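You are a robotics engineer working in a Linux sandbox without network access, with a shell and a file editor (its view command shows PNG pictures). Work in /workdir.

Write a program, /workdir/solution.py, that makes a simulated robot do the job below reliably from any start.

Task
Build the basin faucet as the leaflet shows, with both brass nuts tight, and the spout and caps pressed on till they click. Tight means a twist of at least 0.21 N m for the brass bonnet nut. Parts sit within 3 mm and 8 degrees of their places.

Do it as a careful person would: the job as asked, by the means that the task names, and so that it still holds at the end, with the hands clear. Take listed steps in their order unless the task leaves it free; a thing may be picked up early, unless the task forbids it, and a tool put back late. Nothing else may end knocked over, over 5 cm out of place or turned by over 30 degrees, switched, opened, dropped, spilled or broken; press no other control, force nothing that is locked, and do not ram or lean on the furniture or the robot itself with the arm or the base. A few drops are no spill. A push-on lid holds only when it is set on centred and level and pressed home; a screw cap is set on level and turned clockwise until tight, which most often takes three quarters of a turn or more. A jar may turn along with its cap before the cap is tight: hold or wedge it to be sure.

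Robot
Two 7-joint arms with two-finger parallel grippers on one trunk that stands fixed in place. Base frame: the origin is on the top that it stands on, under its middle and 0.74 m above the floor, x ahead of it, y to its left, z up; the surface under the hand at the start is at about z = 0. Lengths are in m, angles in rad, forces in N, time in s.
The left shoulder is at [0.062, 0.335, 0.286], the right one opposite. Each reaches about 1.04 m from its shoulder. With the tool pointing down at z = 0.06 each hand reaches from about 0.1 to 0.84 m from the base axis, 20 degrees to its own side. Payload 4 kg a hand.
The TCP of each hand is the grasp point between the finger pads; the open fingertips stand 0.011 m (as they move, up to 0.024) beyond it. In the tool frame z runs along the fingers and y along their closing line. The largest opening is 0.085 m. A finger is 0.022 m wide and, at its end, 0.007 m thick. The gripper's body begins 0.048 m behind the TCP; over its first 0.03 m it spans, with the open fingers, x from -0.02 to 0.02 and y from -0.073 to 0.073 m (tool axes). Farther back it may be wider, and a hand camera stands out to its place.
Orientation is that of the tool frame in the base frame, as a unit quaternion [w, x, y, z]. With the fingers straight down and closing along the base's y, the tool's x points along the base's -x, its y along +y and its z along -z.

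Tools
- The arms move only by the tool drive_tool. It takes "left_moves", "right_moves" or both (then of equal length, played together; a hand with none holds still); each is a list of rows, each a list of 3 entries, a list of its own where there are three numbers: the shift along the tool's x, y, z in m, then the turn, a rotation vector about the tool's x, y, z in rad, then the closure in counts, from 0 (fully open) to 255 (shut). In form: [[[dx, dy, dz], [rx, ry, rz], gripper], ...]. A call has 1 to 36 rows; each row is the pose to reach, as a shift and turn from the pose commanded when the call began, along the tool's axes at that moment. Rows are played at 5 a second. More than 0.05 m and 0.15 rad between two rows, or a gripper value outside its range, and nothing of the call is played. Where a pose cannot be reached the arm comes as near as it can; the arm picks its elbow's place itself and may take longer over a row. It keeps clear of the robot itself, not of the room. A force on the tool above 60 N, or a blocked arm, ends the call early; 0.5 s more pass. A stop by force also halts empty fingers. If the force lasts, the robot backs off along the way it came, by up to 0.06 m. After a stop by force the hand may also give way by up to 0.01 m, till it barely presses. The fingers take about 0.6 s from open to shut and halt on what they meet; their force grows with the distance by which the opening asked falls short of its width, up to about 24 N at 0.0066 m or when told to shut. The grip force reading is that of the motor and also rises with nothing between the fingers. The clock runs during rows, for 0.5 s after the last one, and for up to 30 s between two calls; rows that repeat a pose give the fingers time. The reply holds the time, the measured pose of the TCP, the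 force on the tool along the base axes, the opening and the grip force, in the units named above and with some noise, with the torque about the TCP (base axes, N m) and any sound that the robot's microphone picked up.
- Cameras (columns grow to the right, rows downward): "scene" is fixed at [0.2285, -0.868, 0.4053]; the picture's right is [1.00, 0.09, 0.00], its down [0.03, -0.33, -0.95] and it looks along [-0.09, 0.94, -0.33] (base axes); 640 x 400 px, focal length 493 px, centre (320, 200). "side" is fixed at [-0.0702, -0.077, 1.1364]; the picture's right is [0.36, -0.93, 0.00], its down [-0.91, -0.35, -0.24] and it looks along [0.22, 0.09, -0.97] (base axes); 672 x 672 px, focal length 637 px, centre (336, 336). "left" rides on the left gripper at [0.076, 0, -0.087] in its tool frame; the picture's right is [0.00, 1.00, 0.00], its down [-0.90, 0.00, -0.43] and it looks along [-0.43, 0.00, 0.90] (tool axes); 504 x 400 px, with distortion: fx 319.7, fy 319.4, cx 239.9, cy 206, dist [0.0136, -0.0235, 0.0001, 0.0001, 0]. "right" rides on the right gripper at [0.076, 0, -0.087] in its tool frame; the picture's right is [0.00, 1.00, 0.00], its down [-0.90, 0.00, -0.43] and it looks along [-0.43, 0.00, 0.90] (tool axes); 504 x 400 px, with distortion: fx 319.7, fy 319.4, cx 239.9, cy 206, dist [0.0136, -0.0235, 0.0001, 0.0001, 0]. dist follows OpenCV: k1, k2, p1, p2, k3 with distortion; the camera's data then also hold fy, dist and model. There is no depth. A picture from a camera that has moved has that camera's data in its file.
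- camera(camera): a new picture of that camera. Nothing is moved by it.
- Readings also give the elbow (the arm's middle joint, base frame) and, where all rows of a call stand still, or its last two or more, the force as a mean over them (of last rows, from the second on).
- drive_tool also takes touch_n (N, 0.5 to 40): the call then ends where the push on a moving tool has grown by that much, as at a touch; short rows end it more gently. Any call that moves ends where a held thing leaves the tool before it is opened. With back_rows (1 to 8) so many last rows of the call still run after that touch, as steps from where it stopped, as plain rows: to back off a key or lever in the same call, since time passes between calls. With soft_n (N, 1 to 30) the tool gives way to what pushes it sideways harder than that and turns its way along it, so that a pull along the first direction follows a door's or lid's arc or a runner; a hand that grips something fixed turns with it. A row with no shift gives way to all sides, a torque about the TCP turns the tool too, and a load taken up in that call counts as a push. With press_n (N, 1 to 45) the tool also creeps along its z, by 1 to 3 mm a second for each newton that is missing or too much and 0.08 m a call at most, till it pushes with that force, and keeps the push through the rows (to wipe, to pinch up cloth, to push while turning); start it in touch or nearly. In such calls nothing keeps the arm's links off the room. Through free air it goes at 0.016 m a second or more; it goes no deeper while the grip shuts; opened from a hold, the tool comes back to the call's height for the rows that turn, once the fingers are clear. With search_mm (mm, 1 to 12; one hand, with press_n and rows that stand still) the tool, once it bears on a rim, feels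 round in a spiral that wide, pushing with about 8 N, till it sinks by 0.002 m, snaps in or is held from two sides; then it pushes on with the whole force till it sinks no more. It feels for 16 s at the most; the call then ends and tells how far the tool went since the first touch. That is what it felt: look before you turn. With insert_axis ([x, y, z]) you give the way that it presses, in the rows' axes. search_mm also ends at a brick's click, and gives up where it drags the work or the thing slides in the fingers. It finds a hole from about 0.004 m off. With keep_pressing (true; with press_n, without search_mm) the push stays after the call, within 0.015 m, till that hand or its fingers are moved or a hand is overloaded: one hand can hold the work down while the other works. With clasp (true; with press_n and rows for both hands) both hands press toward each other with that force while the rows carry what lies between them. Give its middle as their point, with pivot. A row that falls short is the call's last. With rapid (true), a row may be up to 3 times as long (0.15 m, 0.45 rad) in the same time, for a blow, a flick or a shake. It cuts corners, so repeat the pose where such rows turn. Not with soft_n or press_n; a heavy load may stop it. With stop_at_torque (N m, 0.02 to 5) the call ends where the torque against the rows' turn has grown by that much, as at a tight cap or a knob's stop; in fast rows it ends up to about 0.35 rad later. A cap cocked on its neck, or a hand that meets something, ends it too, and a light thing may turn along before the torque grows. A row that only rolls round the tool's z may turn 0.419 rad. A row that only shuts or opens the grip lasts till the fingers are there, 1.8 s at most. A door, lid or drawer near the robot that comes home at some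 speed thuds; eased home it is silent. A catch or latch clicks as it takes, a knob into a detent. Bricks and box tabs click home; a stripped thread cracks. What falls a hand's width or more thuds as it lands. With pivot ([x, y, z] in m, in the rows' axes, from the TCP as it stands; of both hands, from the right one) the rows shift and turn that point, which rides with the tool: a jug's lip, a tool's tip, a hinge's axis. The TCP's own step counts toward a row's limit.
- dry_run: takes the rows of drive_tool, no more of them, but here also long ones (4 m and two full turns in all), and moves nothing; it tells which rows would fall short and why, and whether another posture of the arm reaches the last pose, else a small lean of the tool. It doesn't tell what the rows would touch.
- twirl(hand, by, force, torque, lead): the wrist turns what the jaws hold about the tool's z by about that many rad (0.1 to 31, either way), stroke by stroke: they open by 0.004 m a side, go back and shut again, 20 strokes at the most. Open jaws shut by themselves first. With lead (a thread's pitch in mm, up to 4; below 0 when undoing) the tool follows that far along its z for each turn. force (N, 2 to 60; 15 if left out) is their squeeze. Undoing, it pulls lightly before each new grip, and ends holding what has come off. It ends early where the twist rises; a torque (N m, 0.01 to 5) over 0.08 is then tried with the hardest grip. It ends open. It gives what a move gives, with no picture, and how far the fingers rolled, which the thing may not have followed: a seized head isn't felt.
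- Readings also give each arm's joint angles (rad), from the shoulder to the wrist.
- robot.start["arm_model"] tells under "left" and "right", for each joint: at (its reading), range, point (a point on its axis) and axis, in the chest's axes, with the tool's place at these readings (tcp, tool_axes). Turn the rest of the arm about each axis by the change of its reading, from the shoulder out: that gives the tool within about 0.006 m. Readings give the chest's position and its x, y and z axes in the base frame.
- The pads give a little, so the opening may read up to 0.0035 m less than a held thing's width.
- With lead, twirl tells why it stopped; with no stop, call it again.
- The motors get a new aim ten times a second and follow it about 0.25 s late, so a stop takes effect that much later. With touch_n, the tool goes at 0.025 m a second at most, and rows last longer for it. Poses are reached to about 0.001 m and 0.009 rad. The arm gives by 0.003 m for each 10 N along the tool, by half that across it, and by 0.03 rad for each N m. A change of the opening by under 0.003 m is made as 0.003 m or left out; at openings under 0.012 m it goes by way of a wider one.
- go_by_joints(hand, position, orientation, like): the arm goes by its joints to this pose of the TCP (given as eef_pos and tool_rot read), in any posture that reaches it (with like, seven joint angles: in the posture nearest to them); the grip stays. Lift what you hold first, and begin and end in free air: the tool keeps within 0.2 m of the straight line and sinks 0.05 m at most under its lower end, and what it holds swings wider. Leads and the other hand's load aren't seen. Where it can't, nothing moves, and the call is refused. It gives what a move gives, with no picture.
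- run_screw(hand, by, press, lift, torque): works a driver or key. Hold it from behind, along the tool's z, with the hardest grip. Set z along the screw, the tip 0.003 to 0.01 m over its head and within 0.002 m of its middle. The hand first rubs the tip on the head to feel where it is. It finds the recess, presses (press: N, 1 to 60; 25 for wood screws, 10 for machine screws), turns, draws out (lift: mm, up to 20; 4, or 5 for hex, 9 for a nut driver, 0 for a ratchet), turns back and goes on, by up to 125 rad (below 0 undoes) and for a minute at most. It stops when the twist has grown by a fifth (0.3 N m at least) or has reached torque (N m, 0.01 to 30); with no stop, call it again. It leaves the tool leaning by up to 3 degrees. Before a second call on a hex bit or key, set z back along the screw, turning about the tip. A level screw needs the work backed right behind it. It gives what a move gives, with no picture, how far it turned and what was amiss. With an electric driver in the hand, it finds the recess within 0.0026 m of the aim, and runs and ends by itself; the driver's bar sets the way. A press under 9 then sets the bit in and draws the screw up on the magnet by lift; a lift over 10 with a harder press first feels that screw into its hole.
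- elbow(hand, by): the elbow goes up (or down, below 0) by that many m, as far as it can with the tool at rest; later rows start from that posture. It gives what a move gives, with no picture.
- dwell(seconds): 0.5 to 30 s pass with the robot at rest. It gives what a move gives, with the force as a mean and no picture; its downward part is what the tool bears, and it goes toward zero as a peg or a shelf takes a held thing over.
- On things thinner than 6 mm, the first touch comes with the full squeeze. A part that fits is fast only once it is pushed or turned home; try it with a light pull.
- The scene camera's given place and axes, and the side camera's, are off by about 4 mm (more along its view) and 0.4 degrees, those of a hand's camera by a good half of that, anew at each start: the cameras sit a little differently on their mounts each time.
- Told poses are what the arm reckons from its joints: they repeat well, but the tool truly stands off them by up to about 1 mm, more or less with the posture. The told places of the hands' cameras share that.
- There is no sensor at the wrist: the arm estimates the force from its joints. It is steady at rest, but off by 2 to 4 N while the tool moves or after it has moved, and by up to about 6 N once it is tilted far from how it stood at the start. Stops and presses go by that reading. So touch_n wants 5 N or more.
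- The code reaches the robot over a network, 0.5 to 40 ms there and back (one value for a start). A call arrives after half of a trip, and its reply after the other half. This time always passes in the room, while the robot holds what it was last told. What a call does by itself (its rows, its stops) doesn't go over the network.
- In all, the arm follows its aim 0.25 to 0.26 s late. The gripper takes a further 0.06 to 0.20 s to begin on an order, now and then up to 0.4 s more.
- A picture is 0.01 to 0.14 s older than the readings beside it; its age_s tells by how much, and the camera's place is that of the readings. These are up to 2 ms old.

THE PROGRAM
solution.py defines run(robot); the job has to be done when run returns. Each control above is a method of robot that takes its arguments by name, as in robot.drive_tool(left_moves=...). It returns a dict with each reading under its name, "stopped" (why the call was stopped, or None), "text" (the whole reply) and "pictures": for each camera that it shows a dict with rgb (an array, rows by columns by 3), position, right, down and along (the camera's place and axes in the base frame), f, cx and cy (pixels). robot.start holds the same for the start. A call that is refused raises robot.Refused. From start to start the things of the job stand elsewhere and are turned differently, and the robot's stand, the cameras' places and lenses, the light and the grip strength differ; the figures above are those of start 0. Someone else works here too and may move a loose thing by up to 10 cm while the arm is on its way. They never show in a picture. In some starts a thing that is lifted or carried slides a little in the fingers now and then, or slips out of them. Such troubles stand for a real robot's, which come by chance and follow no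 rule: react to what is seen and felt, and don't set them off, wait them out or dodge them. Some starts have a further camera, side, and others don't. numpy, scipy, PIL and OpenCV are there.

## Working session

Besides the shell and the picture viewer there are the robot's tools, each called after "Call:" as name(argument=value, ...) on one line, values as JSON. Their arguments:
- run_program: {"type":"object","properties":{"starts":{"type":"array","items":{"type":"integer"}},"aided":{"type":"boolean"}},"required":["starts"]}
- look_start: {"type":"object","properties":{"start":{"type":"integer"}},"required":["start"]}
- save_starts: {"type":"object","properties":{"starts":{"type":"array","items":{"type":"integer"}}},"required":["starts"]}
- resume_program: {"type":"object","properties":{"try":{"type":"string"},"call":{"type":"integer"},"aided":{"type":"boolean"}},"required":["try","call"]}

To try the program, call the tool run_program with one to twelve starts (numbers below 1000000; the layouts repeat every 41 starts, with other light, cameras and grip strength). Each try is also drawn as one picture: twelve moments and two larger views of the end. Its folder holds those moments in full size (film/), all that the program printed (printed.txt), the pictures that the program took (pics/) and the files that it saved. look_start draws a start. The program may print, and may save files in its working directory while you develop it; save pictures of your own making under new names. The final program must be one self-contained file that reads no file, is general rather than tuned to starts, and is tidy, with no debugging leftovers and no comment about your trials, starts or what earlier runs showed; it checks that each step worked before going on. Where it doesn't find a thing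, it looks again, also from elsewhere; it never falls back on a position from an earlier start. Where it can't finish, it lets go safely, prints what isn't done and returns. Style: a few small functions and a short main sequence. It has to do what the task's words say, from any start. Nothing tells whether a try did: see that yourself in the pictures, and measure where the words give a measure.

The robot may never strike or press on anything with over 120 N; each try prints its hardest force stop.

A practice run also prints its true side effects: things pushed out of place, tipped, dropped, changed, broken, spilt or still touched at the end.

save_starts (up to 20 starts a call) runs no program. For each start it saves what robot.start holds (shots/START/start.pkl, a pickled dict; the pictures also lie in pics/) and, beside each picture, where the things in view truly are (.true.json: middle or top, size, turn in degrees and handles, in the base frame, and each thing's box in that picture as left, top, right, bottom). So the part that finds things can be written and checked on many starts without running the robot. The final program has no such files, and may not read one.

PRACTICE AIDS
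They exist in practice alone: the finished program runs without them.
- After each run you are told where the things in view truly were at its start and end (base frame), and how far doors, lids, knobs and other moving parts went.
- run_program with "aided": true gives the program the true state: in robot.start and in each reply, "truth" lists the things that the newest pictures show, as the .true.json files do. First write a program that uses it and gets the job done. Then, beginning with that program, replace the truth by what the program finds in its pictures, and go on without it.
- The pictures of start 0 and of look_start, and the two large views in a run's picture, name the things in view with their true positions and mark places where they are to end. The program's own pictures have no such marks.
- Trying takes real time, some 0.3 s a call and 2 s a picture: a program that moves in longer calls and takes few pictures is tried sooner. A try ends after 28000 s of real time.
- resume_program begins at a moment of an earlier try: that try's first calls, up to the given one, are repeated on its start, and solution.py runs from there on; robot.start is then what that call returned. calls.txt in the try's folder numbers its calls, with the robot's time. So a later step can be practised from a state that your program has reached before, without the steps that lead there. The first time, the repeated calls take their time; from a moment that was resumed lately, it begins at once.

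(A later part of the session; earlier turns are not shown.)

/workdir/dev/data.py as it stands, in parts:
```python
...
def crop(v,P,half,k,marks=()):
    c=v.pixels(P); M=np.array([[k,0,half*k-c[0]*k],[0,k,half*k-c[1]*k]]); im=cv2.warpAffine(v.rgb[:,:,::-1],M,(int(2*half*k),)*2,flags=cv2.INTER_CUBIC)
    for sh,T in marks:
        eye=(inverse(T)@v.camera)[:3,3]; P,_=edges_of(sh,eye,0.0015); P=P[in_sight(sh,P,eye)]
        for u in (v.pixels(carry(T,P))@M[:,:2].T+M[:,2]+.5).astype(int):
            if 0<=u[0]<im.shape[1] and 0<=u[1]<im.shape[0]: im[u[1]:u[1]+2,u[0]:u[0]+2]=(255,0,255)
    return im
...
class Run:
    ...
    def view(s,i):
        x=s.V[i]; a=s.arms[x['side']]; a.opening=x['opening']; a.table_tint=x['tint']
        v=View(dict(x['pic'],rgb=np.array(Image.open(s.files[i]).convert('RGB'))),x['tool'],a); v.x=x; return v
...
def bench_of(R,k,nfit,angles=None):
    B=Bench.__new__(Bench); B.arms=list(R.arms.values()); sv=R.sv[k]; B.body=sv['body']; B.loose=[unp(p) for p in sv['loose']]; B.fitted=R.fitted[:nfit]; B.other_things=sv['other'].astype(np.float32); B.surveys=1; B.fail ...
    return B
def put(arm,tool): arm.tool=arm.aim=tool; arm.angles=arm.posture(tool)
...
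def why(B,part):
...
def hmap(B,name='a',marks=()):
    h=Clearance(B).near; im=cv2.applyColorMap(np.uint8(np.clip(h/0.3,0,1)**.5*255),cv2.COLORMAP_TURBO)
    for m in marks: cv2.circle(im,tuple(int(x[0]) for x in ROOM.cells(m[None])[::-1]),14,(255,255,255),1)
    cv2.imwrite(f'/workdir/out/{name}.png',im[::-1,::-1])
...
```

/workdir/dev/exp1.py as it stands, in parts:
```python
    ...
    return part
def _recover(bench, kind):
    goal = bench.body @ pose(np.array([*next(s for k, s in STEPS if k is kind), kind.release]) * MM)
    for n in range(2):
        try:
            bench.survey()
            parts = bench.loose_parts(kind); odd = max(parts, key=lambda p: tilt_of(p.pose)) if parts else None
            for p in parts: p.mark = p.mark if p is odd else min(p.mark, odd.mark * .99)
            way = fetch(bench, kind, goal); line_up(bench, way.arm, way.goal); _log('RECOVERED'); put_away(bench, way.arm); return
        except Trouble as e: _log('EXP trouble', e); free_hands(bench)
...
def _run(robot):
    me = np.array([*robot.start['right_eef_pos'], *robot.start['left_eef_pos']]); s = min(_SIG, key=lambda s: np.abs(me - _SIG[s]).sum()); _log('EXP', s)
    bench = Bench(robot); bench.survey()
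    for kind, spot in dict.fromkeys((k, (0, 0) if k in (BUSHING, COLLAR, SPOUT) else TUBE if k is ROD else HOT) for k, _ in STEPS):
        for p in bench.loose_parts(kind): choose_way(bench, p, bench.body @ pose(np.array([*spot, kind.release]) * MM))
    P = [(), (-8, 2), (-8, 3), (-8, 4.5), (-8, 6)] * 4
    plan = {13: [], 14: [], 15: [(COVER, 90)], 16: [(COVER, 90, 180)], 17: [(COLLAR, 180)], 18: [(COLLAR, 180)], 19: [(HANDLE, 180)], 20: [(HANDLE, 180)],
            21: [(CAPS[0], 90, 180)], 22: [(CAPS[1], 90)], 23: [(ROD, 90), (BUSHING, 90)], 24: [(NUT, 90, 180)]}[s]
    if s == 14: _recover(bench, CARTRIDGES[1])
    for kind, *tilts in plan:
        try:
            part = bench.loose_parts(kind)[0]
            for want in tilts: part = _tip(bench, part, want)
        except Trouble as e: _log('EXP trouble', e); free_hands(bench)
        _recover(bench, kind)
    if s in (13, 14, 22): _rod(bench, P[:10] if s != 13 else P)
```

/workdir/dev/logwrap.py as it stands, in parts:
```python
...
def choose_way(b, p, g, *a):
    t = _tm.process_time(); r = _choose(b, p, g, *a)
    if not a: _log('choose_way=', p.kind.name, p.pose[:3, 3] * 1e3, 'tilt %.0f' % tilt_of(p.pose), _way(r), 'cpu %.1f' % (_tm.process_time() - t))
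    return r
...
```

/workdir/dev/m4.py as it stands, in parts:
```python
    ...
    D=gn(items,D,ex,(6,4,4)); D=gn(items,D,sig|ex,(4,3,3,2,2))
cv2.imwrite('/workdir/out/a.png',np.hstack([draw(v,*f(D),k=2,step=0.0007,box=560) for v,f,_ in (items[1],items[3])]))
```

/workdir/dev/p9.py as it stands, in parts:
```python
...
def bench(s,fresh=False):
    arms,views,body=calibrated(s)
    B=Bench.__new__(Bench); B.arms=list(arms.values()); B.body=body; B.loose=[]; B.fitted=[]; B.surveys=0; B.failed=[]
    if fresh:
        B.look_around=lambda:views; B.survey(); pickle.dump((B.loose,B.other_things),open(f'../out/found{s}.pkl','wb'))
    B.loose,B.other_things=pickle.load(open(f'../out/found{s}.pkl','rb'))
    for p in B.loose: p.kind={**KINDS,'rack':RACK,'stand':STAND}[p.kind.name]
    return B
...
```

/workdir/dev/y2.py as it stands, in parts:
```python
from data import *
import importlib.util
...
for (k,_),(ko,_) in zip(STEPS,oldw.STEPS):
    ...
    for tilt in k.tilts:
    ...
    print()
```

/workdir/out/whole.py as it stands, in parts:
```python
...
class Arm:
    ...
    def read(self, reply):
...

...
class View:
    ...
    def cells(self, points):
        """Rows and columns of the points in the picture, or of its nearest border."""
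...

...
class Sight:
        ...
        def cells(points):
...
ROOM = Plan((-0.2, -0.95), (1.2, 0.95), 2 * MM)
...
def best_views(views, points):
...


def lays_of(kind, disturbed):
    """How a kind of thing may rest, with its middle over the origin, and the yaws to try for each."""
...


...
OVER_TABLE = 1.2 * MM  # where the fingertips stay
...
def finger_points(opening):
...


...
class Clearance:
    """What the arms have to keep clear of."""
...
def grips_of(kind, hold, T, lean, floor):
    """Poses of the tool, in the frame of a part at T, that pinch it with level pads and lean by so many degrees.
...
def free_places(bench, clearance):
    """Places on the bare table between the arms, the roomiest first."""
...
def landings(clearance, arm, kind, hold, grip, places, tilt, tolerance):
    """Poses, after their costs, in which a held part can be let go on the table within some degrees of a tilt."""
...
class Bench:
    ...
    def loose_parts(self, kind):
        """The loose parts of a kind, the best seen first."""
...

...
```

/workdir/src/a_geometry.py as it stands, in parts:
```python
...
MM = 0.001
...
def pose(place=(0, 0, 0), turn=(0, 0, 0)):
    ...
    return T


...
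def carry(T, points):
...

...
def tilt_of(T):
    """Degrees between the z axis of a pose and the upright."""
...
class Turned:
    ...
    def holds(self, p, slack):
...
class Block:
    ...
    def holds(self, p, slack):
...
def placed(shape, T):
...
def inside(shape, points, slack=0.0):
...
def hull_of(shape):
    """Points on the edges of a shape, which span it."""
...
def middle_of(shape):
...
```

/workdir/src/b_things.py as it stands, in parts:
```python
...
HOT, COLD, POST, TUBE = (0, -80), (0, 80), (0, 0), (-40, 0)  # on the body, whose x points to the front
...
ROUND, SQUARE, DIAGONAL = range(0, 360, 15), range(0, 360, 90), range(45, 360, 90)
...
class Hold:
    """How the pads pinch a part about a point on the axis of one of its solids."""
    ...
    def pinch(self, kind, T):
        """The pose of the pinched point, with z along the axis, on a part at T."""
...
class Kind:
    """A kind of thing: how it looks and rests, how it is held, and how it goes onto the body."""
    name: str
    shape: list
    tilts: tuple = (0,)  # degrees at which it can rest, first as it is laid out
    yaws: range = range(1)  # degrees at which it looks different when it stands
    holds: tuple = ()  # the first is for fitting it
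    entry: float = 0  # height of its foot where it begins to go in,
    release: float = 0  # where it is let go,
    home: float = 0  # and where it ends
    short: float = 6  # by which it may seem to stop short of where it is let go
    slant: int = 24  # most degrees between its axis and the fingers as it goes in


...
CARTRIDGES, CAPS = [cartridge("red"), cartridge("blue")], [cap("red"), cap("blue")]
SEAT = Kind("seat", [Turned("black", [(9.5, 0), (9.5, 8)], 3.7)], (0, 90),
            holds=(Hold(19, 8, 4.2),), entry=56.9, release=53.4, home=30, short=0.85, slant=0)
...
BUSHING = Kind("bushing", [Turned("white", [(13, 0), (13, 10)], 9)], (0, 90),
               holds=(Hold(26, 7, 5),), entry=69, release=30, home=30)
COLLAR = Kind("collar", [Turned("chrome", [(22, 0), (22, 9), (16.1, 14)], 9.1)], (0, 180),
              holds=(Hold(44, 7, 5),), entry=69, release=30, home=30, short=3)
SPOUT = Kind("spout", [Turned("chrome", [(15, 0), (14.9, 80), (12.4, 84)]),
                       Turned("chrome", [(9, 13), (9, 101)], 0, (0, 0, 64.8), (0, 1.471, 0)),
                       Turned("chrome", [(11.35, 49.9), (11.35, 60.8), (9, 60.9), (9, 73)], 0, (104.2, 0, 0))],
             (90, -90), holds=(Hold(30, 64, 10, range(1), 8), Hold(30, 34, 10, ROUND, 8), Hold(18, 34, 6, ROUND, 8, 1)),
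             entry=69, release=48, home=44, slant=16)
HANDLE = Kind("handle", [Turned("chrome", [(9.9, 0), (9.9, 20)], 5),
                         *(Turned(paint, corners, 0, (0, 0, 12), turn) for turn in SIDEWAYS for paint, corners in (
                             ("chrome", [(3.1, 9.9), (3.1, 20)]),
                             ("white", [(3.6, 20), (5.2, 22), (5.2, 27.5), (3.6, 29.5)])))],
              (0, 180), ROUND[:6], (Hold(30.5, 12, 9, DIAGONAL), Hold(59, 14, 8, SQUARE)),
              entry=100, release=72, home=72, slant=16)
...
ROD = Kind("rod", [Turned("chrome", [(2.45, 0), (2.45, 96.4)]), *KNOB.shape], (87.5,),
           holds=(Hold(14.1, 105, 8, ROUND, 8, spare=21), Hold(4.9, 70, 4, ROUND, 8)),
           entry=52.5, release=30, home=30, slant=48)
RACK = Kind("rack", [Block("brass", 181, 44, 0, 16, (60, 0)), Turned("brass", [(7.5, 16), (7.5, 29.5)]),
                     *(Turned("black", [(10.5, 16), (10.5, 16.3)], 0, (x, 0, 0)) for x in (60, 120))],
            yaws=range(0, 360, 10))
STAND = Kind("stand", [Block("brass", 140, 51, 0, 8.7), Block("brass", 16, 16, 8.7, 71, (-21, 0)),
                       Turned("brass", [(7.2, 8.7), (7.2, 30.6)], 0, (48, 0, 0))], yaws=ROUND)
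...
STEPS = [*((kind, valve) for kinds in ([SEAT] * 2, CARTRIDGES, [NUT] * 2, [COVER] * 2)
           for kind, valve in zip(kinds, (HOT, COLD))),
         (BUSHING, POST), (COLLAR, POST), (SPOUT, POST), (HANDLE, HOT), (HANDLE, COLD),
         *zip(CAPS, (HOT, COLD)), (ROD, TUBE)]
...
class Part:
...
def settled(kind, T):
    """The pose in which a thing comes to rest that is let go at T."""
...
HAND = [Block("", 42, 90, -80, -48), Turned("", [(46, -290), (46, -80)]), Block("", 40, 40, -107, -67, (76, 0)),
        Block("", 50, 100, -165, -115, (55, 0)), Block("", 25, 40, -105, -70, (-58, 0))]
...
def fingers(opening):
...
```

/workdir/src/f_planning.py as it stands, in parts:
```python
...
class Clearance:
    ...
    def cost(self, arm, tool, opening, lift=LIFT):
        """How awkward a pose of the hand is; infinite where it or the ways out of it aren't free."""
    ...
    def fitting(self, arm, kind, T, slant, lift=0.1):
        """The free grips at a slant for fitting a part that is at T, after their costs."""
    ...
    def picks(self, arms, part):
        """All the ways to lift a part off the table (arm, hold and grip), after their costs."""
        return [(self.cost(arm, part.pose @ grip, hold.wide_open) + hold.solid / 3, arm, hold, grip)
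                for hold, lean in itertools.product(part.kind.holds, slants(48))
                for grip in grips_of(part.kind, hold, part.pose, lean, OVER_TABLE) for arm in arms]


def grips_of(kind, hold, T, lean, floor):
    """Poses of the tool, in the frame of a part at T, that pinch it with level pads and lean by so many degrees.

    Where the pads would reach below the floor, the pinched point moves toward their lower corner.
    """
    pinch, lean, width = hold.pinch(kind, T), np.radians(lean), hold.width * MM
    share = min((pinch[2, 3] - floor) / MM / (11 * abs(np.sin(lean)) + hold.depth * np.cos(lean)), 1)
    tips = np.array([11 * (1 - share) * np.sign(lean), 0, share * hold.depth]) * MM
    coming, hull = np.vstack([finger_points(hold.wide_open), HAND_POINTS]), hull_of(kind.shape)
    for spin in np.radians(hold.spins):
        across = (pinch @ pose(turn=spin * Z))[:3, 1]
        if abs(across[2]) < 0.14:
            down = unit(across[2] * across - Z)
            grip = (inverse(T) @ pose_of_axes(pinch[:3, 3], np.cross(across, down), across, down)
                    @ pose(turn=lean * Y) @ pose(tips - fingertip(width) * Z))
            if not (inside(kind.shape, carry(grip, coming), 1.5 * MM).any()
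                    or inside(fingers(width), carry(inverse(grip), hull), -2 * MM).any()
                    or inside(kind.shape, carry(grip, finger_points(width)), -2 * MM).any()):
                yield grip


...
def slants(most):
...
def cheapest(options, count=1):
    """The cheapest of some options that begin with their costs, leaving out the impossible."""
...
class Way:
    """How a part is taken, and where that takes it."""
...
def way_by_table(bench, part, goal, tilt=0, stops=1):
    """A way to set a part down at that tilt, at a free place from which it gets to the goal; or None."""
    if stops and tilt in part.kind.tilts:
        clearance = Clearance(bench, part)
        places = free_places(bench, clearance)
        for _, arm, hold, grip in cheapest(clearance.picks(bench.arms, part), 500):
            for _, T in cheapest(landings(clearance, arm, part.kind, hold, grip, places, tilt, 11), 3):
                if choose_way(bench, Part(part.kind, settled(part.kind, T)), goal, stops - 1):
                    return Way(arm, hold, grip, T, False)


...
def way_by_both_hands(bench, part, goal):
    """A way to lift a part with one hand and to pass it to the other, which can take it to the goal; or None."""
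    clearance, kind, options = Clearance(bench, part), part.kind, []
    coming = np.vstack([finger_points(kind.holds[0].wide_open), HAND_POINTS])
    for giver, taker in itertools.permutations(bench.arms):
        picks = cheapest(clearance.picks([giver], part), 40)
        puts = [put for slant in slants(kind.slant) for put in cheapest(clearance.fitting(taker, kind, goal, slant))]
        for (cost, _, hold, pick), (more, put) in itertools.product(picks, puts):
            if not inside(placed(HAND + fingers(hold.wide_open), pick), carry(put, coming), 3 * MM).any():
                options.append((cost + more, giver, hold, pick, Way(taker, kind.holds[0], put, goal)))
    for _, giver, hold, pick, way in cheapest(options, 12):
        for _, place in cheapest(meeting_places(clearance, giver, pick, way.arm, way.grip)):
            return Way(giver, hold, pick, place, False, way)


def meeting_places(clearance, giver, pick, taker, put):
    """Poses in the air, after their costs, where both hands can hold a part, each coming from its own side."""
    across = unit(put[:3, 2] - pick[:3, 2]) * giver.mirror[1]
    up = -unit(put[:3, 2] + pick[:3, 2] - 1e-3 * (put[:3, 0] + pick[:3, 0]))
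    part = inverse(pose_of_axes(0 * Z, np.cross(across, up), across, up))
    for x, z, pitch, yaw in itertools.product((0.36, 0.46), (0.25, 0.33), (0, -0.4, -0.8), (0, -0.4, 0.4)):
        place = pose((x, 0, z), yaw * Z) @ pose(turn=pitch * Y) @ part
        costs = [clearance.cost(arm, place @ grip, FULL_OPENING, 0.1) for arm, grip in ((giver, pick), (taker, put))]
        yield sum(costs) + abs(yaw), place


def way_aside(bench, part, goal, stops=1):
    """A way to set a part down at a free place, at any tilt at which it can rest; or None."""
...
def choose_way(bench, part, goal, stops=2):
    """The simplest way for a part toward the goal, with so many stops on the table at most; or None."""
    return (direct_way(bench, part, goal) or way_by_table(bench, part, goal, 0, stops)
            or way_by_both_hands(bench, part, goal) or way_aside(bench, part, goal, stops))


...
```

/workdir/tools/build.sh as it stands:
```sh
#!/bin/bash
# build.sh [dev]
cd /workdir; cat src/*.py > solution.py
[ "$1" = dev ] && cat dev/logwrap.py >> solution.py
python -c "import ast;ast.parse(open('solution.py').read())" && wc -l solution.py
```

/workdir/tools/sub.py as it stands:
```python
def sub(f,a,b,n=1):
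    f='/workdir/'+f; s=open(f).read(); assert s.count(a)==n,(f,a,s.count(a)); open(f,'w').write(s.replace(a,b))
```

```bash
cd /workdir/dev; cat > y4.py <<'E'
from data import *
R=Run('024_start24'); B=bench_of(R,0,0)
for a in B.arms: put(a,a.rest)
sp=B.loose_parts(SPOUT)[0]
B.loose=[p for p in B.loose if p.kind in (RACK,STAND,ROD,HANDLE,SPOUT,*CAPS)]
print(choose_way(B,sp,B.body@pose(.048*Z)))
why(B,sp); hmap(B,marks=[sp.pose[:3,3]])
im=cv2.imread('/workdir/out/a.png')[200:560,380:800]
vs=[R.view(i) for i in range(14)]; vs=best_views(vs,hull_of(sp.solids))
ims=[cv2.resize(crop(v,middle_of(sp.solids),90,2.3,[(SPOUT.shape,sp.pose)]),(420,360)) for v in vs[:2]]
cv2.imwrite('/workdir/out/a.png',np.hstack([im,*ims]))
E
python y4.py | grep -v '{}' | grep "^r\|None\|Way" | cut -c1-150
```

```text
None
r 30 -48 {'fingers': 2}
r 30 -40 {'fingers': 2}
r 30 -32 {'fingers': 2}
r 30 -24 {'fingers': 2}
r 30 -16 {'fingers': 2}
r 30 -8 {'fingers': 2}
r 30 0 {'fingers': 2}
r 30 8 {'fingers': 2}
r 30 16 {'fingers': 2}
r 30 24 {'fingers': 2}
r 30 32 {'fingers': 2}
r 30 40 {'fingers': 2}
r 30 48 {'fingers': 2}
r 18 -48 {'fingers': 1}
r 18 -40 {'fingers': 1}
r 18 -32 {'fingers': 2}
r 18 -24 {'fingers': 2}
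r 18 -16 {'fingers': 2}
r 18 -8 {'fingers': 2}
r 18 0 {'fingers': 2}
r 18 8 {'fingers': 2}
r 18 16 {'fingers': 2}
r 18 24 {'fingers': 2}
r 18 32 {'fingers': 2}
r 18 40 {'fingers': 1}
r 18 48 {'fingers': 1}
```

View /workdir/out/a.png

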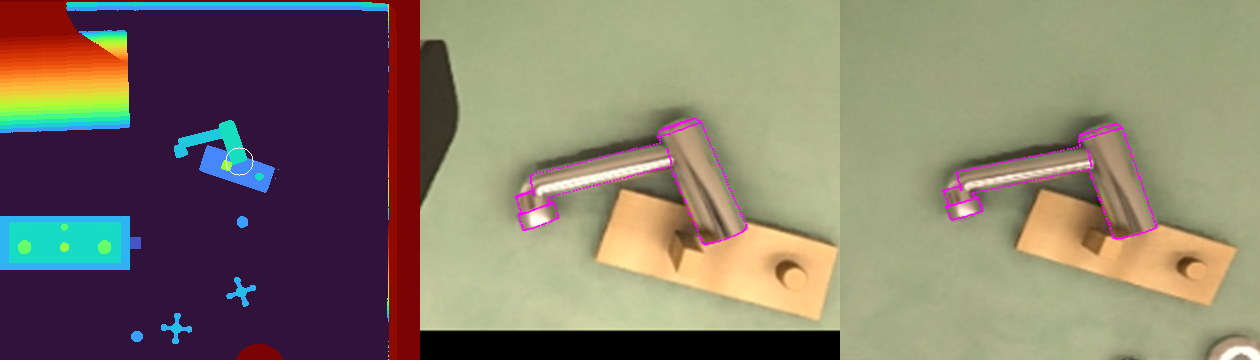

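```bash
cd /workdir/dev; grep "      spout\|      stand" ../runs/024_start24/log.txt | cut -c1-200; cat > y4.py <<'E'
from data import *
R=Run('024_start24'); B=bench_of(R,0,0)
for a in B.arms: put(a,a.rest)
sp=B.loose_parts(SPOUT)[0]
print(sp.pose)
C=Clearance(B,sp)
for hold in (*SPOUT.holds[1:],Hold(18,60,6,ROUND,8,1),Hold(30,40,6,ROUND,8)):
  print(hold.width,hold.height,hold.pinch(SPOUT,sp.pose)[:3,3])
  for lean in (-24,0,24):
    for g in list(grips_of(SPOUT,hold,sp.pose,lean,OVER_TABLE))[:1]:
        P=carry(sp.pose@g,finger_points(hold.wide_open)); c=ROOM.cells(P); bad=P[:,2]<C.near[c]-MM
        print('  ',lean,bad.sum(),P[bad].mean(0) if bad.any() else '',C.near[c][bad].max(initial=0),B.other_things[c][bad].max(initial=0), P[:,2].min())
E
python y4.py
```

```text
      stand [ 461.01 -284.68    0.  ] 0.33 notruth
      spout [ 475.16 -290.35   16.02] 0.41 true-est [0.85 3.15 5.45] yaw 38.0/110 tilt 99/92
[[-0.338  0.009  0.941  0.475]
 [ 0.94   0.054  0.337 -0.29 ]
 [-0.048  0.998 -0.027  0.016]
 [ 0.     0.     0.     1.   ]]
30 34 [ 0.507 -0.279  0.015]
   -24 10 [ 0.497 -0.256  0.006] 0.0087 0.0 0.001979066154664602
   0 16 [ 0.494 -0.258  0.006] 0.0087 0.0 0.005045787555550799
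   24 124 [ 0.473 -0.26   0.048] 0.071 0.0 0.0019790661546645986
18 34 [ 0.528 -0.236  0.013]
   -24 2 [ 0.506 -0.233  0.005] 0.0087 0.0 0.0033880087684103367
   0 13 [ 0.476 -0.258  0.063] 0.071 0.0 0.006755707388559427
   24 23 [ 0.473 -0.266  0.066] 0.071 0.0 0.0033880087684103333
18 60 [ 0.522 -0.21   0.011]
   -24 0  0.0 0.0 0.0020779772659498263
   0 1 [ 0.505 -0.224  0.006] 0.0087 0.0 0.005445675886098917
   24 26 [ 0.476 -0.255  0.056] 0.071 0.0 0.002077977265949823
30 40 [ 0.513 -0.277  0.015]
   -24 0  0.0 0.0 0.005468822239011802
   0 0  0.0 0.0 0.008880963795114476
   24 68 [ 0.473 -0.26   0.056] 0.071 0.0 0.005468822239011798
```

```bash
cd /workdir; python - <<'E'
import sys; sys.path.insert(0,'tools')
from sub import sub
sub('src/b_things.py','''             (90, -90), holds=(Hold(30, 64, 10, range(1), 8), Hold(30, 34, 10, ROUND, 8), Hold(18, 34, 6, ROUND, 8, 1)),
''','''             (90, -90), holds=(Hold(30, 64, 10, range(1), 8), Hold(30, 34, 10, ROUND, 8), Hold(30, 40, 7, ROUND, 8),
                               Hold(18, 34, 6, ROUND, 8, 1), Hold(18, 58, 6, ROUND, 8, 1)),
''')
sub('src/f_planning.py','''        return [(self.cost(arm, part.pose @ grip, hold.wide_open) + hold.solid / 3, arm, hold, grip)
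                for hold, lean in itertools.product(part.kind.holds, slants(48))''','''        return [(self.cost(arm, part.pose @ grip, hold.wide_open) + rank / 4, arm, hold, grip)
                for (rank, hold), lean in itertools.product(enumerate(part.kind.holds), slants(48))''')
sub('src/b_things.py',"holds: tuple = ()  # the first is for fitting it","holds: tuple = ()  # the first is for fitting it, and the last is the least sure")
E
cd dev; cat > y4.py <<'E'
from data import *
for s in range(13,25):
    R=Run(f'024_start{s}'); B=bench_of(R,0,0)
    for a in B.arms: put(a,a.rest)
    sp=B.loose_parts(SPOUT)[0]
    B.loose=[p for p in B.loose if p.kind in (RACK,STAND,ROD,HANDLE,SPOUT,*CAPS)]
    w=choose_way(B,sp,B.body@pose(.048*Z)); print(s,w and (w.arm.side,w.hold.width,w.hold.height,round(tilt_of(sp.pose@w.grip)),bool(w.taker)))
E
python y4.py; cd ..; grep -h "      spout" runs/024_start*/log.txt | cut -c1-120
```

```text
13 ('left', 30, 34, 180, True)
14 ('right', 30, 34, 177, True)
15 ('right', 30, 34, 178, True)
16 ('right', 30, 34, 177, True)
17 ('left', 30, 34, 180, True)
18 ('left', 30, 40, 179, True)
19 ('right', 30, 34, 178, True)
20 ('left', 30, 34, 175, True)
21 ('right', 30, 34, 164, True)
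22 ('left', 30, 34, 177, True)
23 ('left', 30, 34, 179, True)
24 ('right', 30, 40, 172, True)
      spout [371.4  336.8   10.61] 0.48 true-est [-2.46 -1.75  0.66] yaw -79.0/-79 tilt 90/87
      spout [410.26 208.67  13.94] 0.55 true-est [-0.26  2.75  1.2 ] yaw 155.0/155 tilt 90/89
      spout [409.92 206.85  16.72] 0.53 true-est [-0.01  4.53 -1.8 ] yaw 155.0/155 tilt 90/92
      spout [ 493.63 -571.78   19.79] 0.49 true-est [-1.95  1.41 -2.6 ] yaw 175.0/175 tilt 90/93
      spout [ 327.75 -332.17   24.73] 0.56 true-est [ 3.12  2.22 -1.28] yaw 13.0/79 tilt 97/97
      spout [301.44 -18.04  18.42] 0.57 true-est [ 5.08 -2.73 -4.75] yaw 84.0/85 tilt 90/91
      spout [ 488.34 -169.31   11.79] 0.50 true-est [-0.35  2.33  1.26] yaw 147.0/147 tilt 90/91
      spout [ 405.07 -473.15   29.97] 0.44 true-est [3.51 0.96 0.38] yaw -12.0/65 tilt 103/103
      spout [233.65  13.92  14.94] 0.52 true-est [-3.42  0.24  1.5 ] yaw -135.0/-135 tilt 90/89
      spout [ 281.18 -399.82   16.49] 0.53 true-est [-3.01 -3.21 -0.66] yaw -93.0/-93 tilt 90/90
      spout [182.8  -82.34  20.76] 0.55 true-est [-1.63 -3.27 -4.43] yaw -46.0/-47 tilt 90/91
      spout [ 243.95 -162.27   18.11] 0.55 true-est [-5.49 -4.   -5.16] yaw -97.0/-97 tilt 90/91
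      spout [ 475.16 -290.35   16.02] 0.41 true-est [0.85 3.15 5.45] yaw 38.0/110 tilt 99/92
```

```bash
cd /workdir; python - <<'E'
import sys; sys.path.insert(0,'tools')
from sub import sub
F='src/f_planning.py'
sub(F,'+ rank / 4, arm','+ rank / 2, arm')
s=open(F).read(); i=s.index('    for giver, taker in itertools.permutations(bench.arms):'); j=s.index('def meeting_places')
s=s[:i]+'''    for giver, taker in itertools.permutations(bench.arms):
        puts = [put for slant in slants(kind.slant) for put in cheapest(clearance.fitting(taker, kind, goal, slant))]
        options += [(cost + more, giver, hold, pick, Way(taker, kind.holds[0], put, goal))
                    for (cost, _, hold, pick), (more, put) in itertools.product(clearance.picks([giver], part), puts)]
    roomy = ((giver, hold, pick, way) for _, giver, hold, pick, way in cheapest(options, 2000)
             if not inside(placed(HAND + fingers(hold.wide_open), pick), carry(way.grip, coming), 3 * MM).any())
    for giver, hold, pick, way in itertools.islice(roomy, 12):
        for _, place in cheapest(meeting_places(clearance, giver, pick, way.arm, way.grip)):
            return Way(giver, hold, pick, place, False, way)


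'''+s[j:]
open(F,'w').write(s)
E
cd dev; python y4.py | tr '\n' ' '; cat > y5.py <<'E'
from data import *
R=Run('024_start21'); B=bench_of(R,0,0)
for a in B.arms: put(a,a.rest)
for kind,spot in dict.fromkeys((k,(0,0) if k in (BUSHING,COLLAR,SPOUT) else TUBE if k is ROD else HOT) for k,_ in STEPS):
    p=B.loose_parts(kind)[0]; keep=p.pose
    for lay,yaws in list(lays_of(kind,True))[kind is not ROD:]:
        p.pose=pose((.45,-.12,0),.7*Z)@lay; t=time.time(); w=choose_way(B,p,B.body@pose(np.array([*spot,kind.release])*MM))
        print(kind.name,round(tilt_of(lay)),w and (w.hold.width,'pass' if w.taker else 'final' if w.final else 'table %.0f'%tilt_of(w.goal)),'%.1f s'%(time.time()-t))
    p.pose=keep
E
python y5.py
```

```text
13 ('left', 30, 34, 180, True) 14 ('right', 30, 34, 177, True) 15 ('right', 30, 34, 178, True) 16 ('right', 30, 34, 177, True) 17 ('left', 30, 34, 180, True) 18 ('left', 30, 40, 179, True) 19 ('right', 30, 34, 178, True) 20 ('left', 30, 34, 175, True) 21 ('right', 30, 34, 164, True) 22 ('left', 30, 34, 177, True) 23 ('left', 30, 34, 179, True) 24 ('right', 30, 40, 172, True) 
Still running in the background as job /tmp/bash_jobs.1000/5627c5edf4c6 (pid 9989).
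```

```bash
cd /workdir/dev; kill -- -$(cat /tmp/bash_jobs.1000/5627c5edf4c6/pid); sed -i 's/t=time.time(); w=/t=time.time(); print(kind.name,tilt_of(lay),end=": ",flush=True); w=/' y5.py; timeout 100 python -u y5.py
```

```text
seat 90.0: 
```

```bash
cd /workdir/dev; cat > y6.py <<'E'
from data import *
R=Run('024_start21'); B=bench_of(R,0,0)
for a in B.arms: put(a,a.rest)
p=B.loose_parts(SEAT)[0]; lay=list(lays_of(SEAT,True))[1][0]
for xy in ((.45,-.12),(.3,-.25),(.45,.1)):
  for yaw in (0,.7,1.5):
    p.pose=pose((*xy,0),yaw*Z)@lay; C=Clearance(B,p); places=free_places(B,C); P=cheapest(C.picks(B.arms,p),500); t=time.time()
    print(xy,yaw,len(P),[(round(180-tilt_of(p.pose@g)),len(cheapest(landings(C,a,SEAT,h,g,places,0,11),99))) for c,a,h,g in P if tilt_of(p.pose@g)<150],time.time()-t)
E
timeout 200 python -u y6.py
```

```text
(0.45, -0.12) 0 32 [(32, 0), (32, 0), (32, 0), (32, 0), (40, 0), (40, 0), (40, 0), (40, 0), (48, 0), (48, 0)] 0.07670879364013672
(0.45, -0.12) 0.7 23 [(32, 0), (32, 0), (40, 0), (40, 0)] 0.030694007873535156
(0.45, -0.12) 1.5 28 [(32, 0), (32, 0), (32, 0), (40, 0), (40, 0), (32, 0), (48, 0), (40, 0)] 0.06364583969116211
(0.3, -0.25) 0 26 [(32, 0), (32, 0), (32, 0), (40, 0), (32, 0), (48, 0), (40, 0), (48, 0)] 0.058580875396728516
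(0.3, -0.25) 0.7 28 [(32, 8), (32, 0), (32, 0), (40, 0), (32, 0), (40, 0), (48, 0), (40, 13), (40, 0), (48, 40)] 0.4795262813568115
(0.3, -0.25) 1.5 14 [] 0.00020456314086914062
(0.45, 0.1) 0 0 [] 5.0067901611328125e-06
(0.45, 0.1) 0.7 0 [] 3.814697265625e-06
(0.45, 0.1) 1.5 25 [(32, 0), (40, 0), (32, 0)] 0.022746562957763672
```

```bash
cd /workdir; python - <<'E'
import sys; sys.path.insert(0,'tools')
from sub import sub
F='src/f_planning.py'
sub(F,'''        for _, arm, hold, grip in cheapest(clearance.picks(bench.arms, part), 500):
            for _, T in cheapest(landings(clearance, arm, part.kind, hold, grip, places, tilt, 11), 3):
                if choose_way(bench, Part(part.kind, settled(part.kind, T)), goal, stops - 1):
                    return Way(arm, hold, grip, T, False)
''','''        ways = (Way(arm, hold, grip, T, False)
                for _, arm, hold, grip in cheapest(clearance.picks(bench.arms, part), 1000)
                for _, T in cheapest(landings(clearance, arm, part.kind, hold, grip, places, tilt, 11), 60)[::5])
        for way in itertools.islice(ways, 16):
            if choose_way(bench, Part(part.kind, settled(part.kind, way.goal)), goal, stops - 1):
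                return way
''')
sub(F,'''            or way_by_both_hands(bench, part, goal) or way_aside(bench, part, goal, stops))''','''            or way_by_both_hands(bench, part, goal) or way_aside(bench, part, goal, 2 * (stops == 2)))''')
E
cd dev; sed -i 's/print(kind.name,tilt_of(lay),end=": ",flush=True); //' y5.py; timeout 400 python -u y5.py
```

```text
seat 90 (19, 'table 90') 3.8 s
red cartridge 103 (19.2, 'pass') 2.3 s
blue cartridge 103 (19.2, 'pass') 2.6 s
nut 90 (32.9, 'pass') 2.1 s
nut 180 (32.9, 'pass') 7.9 s
cover 94 (45.6, 'pass') 2.4 s
cover 180 (41.8, 'pass') 22.8 s
bushing 90 (26, 'pass') 1.6 s
collar 180 (44, 'pass') 6.2 s
spout 90 (30, 'pass') 0.8 s
handle 180 (30.5, 'pass') 7.1 s
red cap 90 (20.9, 'table 90') 7.3 s
red cap 180 (20.9, 'pass') 9.0 s
blue cap 90 (20.9, 'table 90') 5.9 s
blue cap 180 (20.9, 'pass') 9.2 s
rod 88 (4.9, 'pass') 1.8 s
```

```bash
cd /workdir; sed -i 's/carry(inverse(grip), hull), -2 \* MM)/carry(inverse(grip), hull), -1.2 * MM)/' src/f_planning.py; cd dev; python y2.py | sort -u | cut -c1-200
```

```text
blue cap [] | 0:20.9:312->312 90:20.9:26->26 180:20.9:312->312 
blue cartridge [] | 0:7.9:52->52 0:19.2:312->0 103:7.9:16->12 103:19.2:26->24 
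bushing [] | 0:26:312->312 90:26:26->26 
collar [] | 0:44:312->312 180:44:312->312 
cover [] | 0:41.8:312->312 0:45.6:312->312 94.5:41.8:26->24 94.5:45.6:26->26 180:41.8:312->0 180:45.6:312->312 
handle [] | 0:30.5:28->20 0:59:52->52 180:30.5:28->28 180:59:52->52 
nut [] | 0:32.9:312->312 90:32.9:26->26 180:32.9:312->312 
red cap [] | 0:20.9:312->312 90:20.9:26->26 180:20.9:312->312 
red cartridge [] | 0:7.9:52->52 0:19.2:312->0 103:7.9:16->12 103:19.2:26->24 
rod [] | 87.5:14.1:26->26 87.5:4.9:26->26 
seat [] | 0:19:312->312 90:19:26->26 
spout [] | 90:30:0->0 90:30:26->26 90:30:22->22 -90:30:0->0 -90:30:26->26 -90:30:22->22 
```

```bash
cd /workdir; sed -i 's/17: \[(COLLAR, 180)\]/17: [(COLLAR, 180), (SEAT, 90)]/; s/19: \[(HANDLE, 180)\]/19: [(HANDLE, 180), (SEAT, 90)]/; /^    for kind, spot in dict.fromkeys/,+1d; s/    if s == 14: _recover(bench, CARTRIDGES\[1\])/    if s in (14, 24): _recover(bench, CARTRIDGES[1] if s == 14 else SPOUT, False)/; s/^def _recover(bench, kind):/def _recover(bench, kind, look=True):/; s/^            bench.survey()$/            if look or n: bench.survey()/' dev/exp1.py; sed -n '/^def _run/,$p' dev/exp1.py | cut -c1-160; tools/build.sh dev; cat dev/exp1.py >> solution.py; python -c "import ast;ast.parse(open('solution.py').read())"
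```

```text
def _run(robot):
    me = np.array([*robot.start['right_eef_pos'], *robot.start['left_eef_pos']]); s = min(_SIG, key=lambda s: np.abs(me - _SIG[s]).sum()); _log('EXP', s)
    bench = Bench(robot); bench.survey()
    P = [(), (-8, 2), (-8, 3), (-8, 4.5), (-8, 6)] * 4
    plan = {13: [], 14: [], 15: [(COVER, 90)], 16: [(COVER, 90, 180)], 17: [(COLLAR, 180), (SEAT, 90)], 18: [(COLLAR, 180)], 19: [(HANDLE, 180), (SEAT, 90)], 20
            21: [(CAPS[0], 90, 180)], 22: [(CAPS[1], 90)], 23: [(ROD, 90), (BUSHING, 90)], 24: [(NUT, 90, 180)]}[s]
    if s in (14, 24): _recover(bench, CARTRIDGES[1] if s == 14 else SPOUT, False)
    for kind, *tilts in plan:
        try:
            part = bench.loose_parts(kind)[0]
            for want in tilts: part = _tip(bench, part, want)
        except Trouble as e: _log('EXP trouble', e); free_hands(bench)
        _recover(bench, kind)
    if s in (13, 14, 22): _rod(bench, P[:10] if s != 13 else P)
1697 solution.py
```

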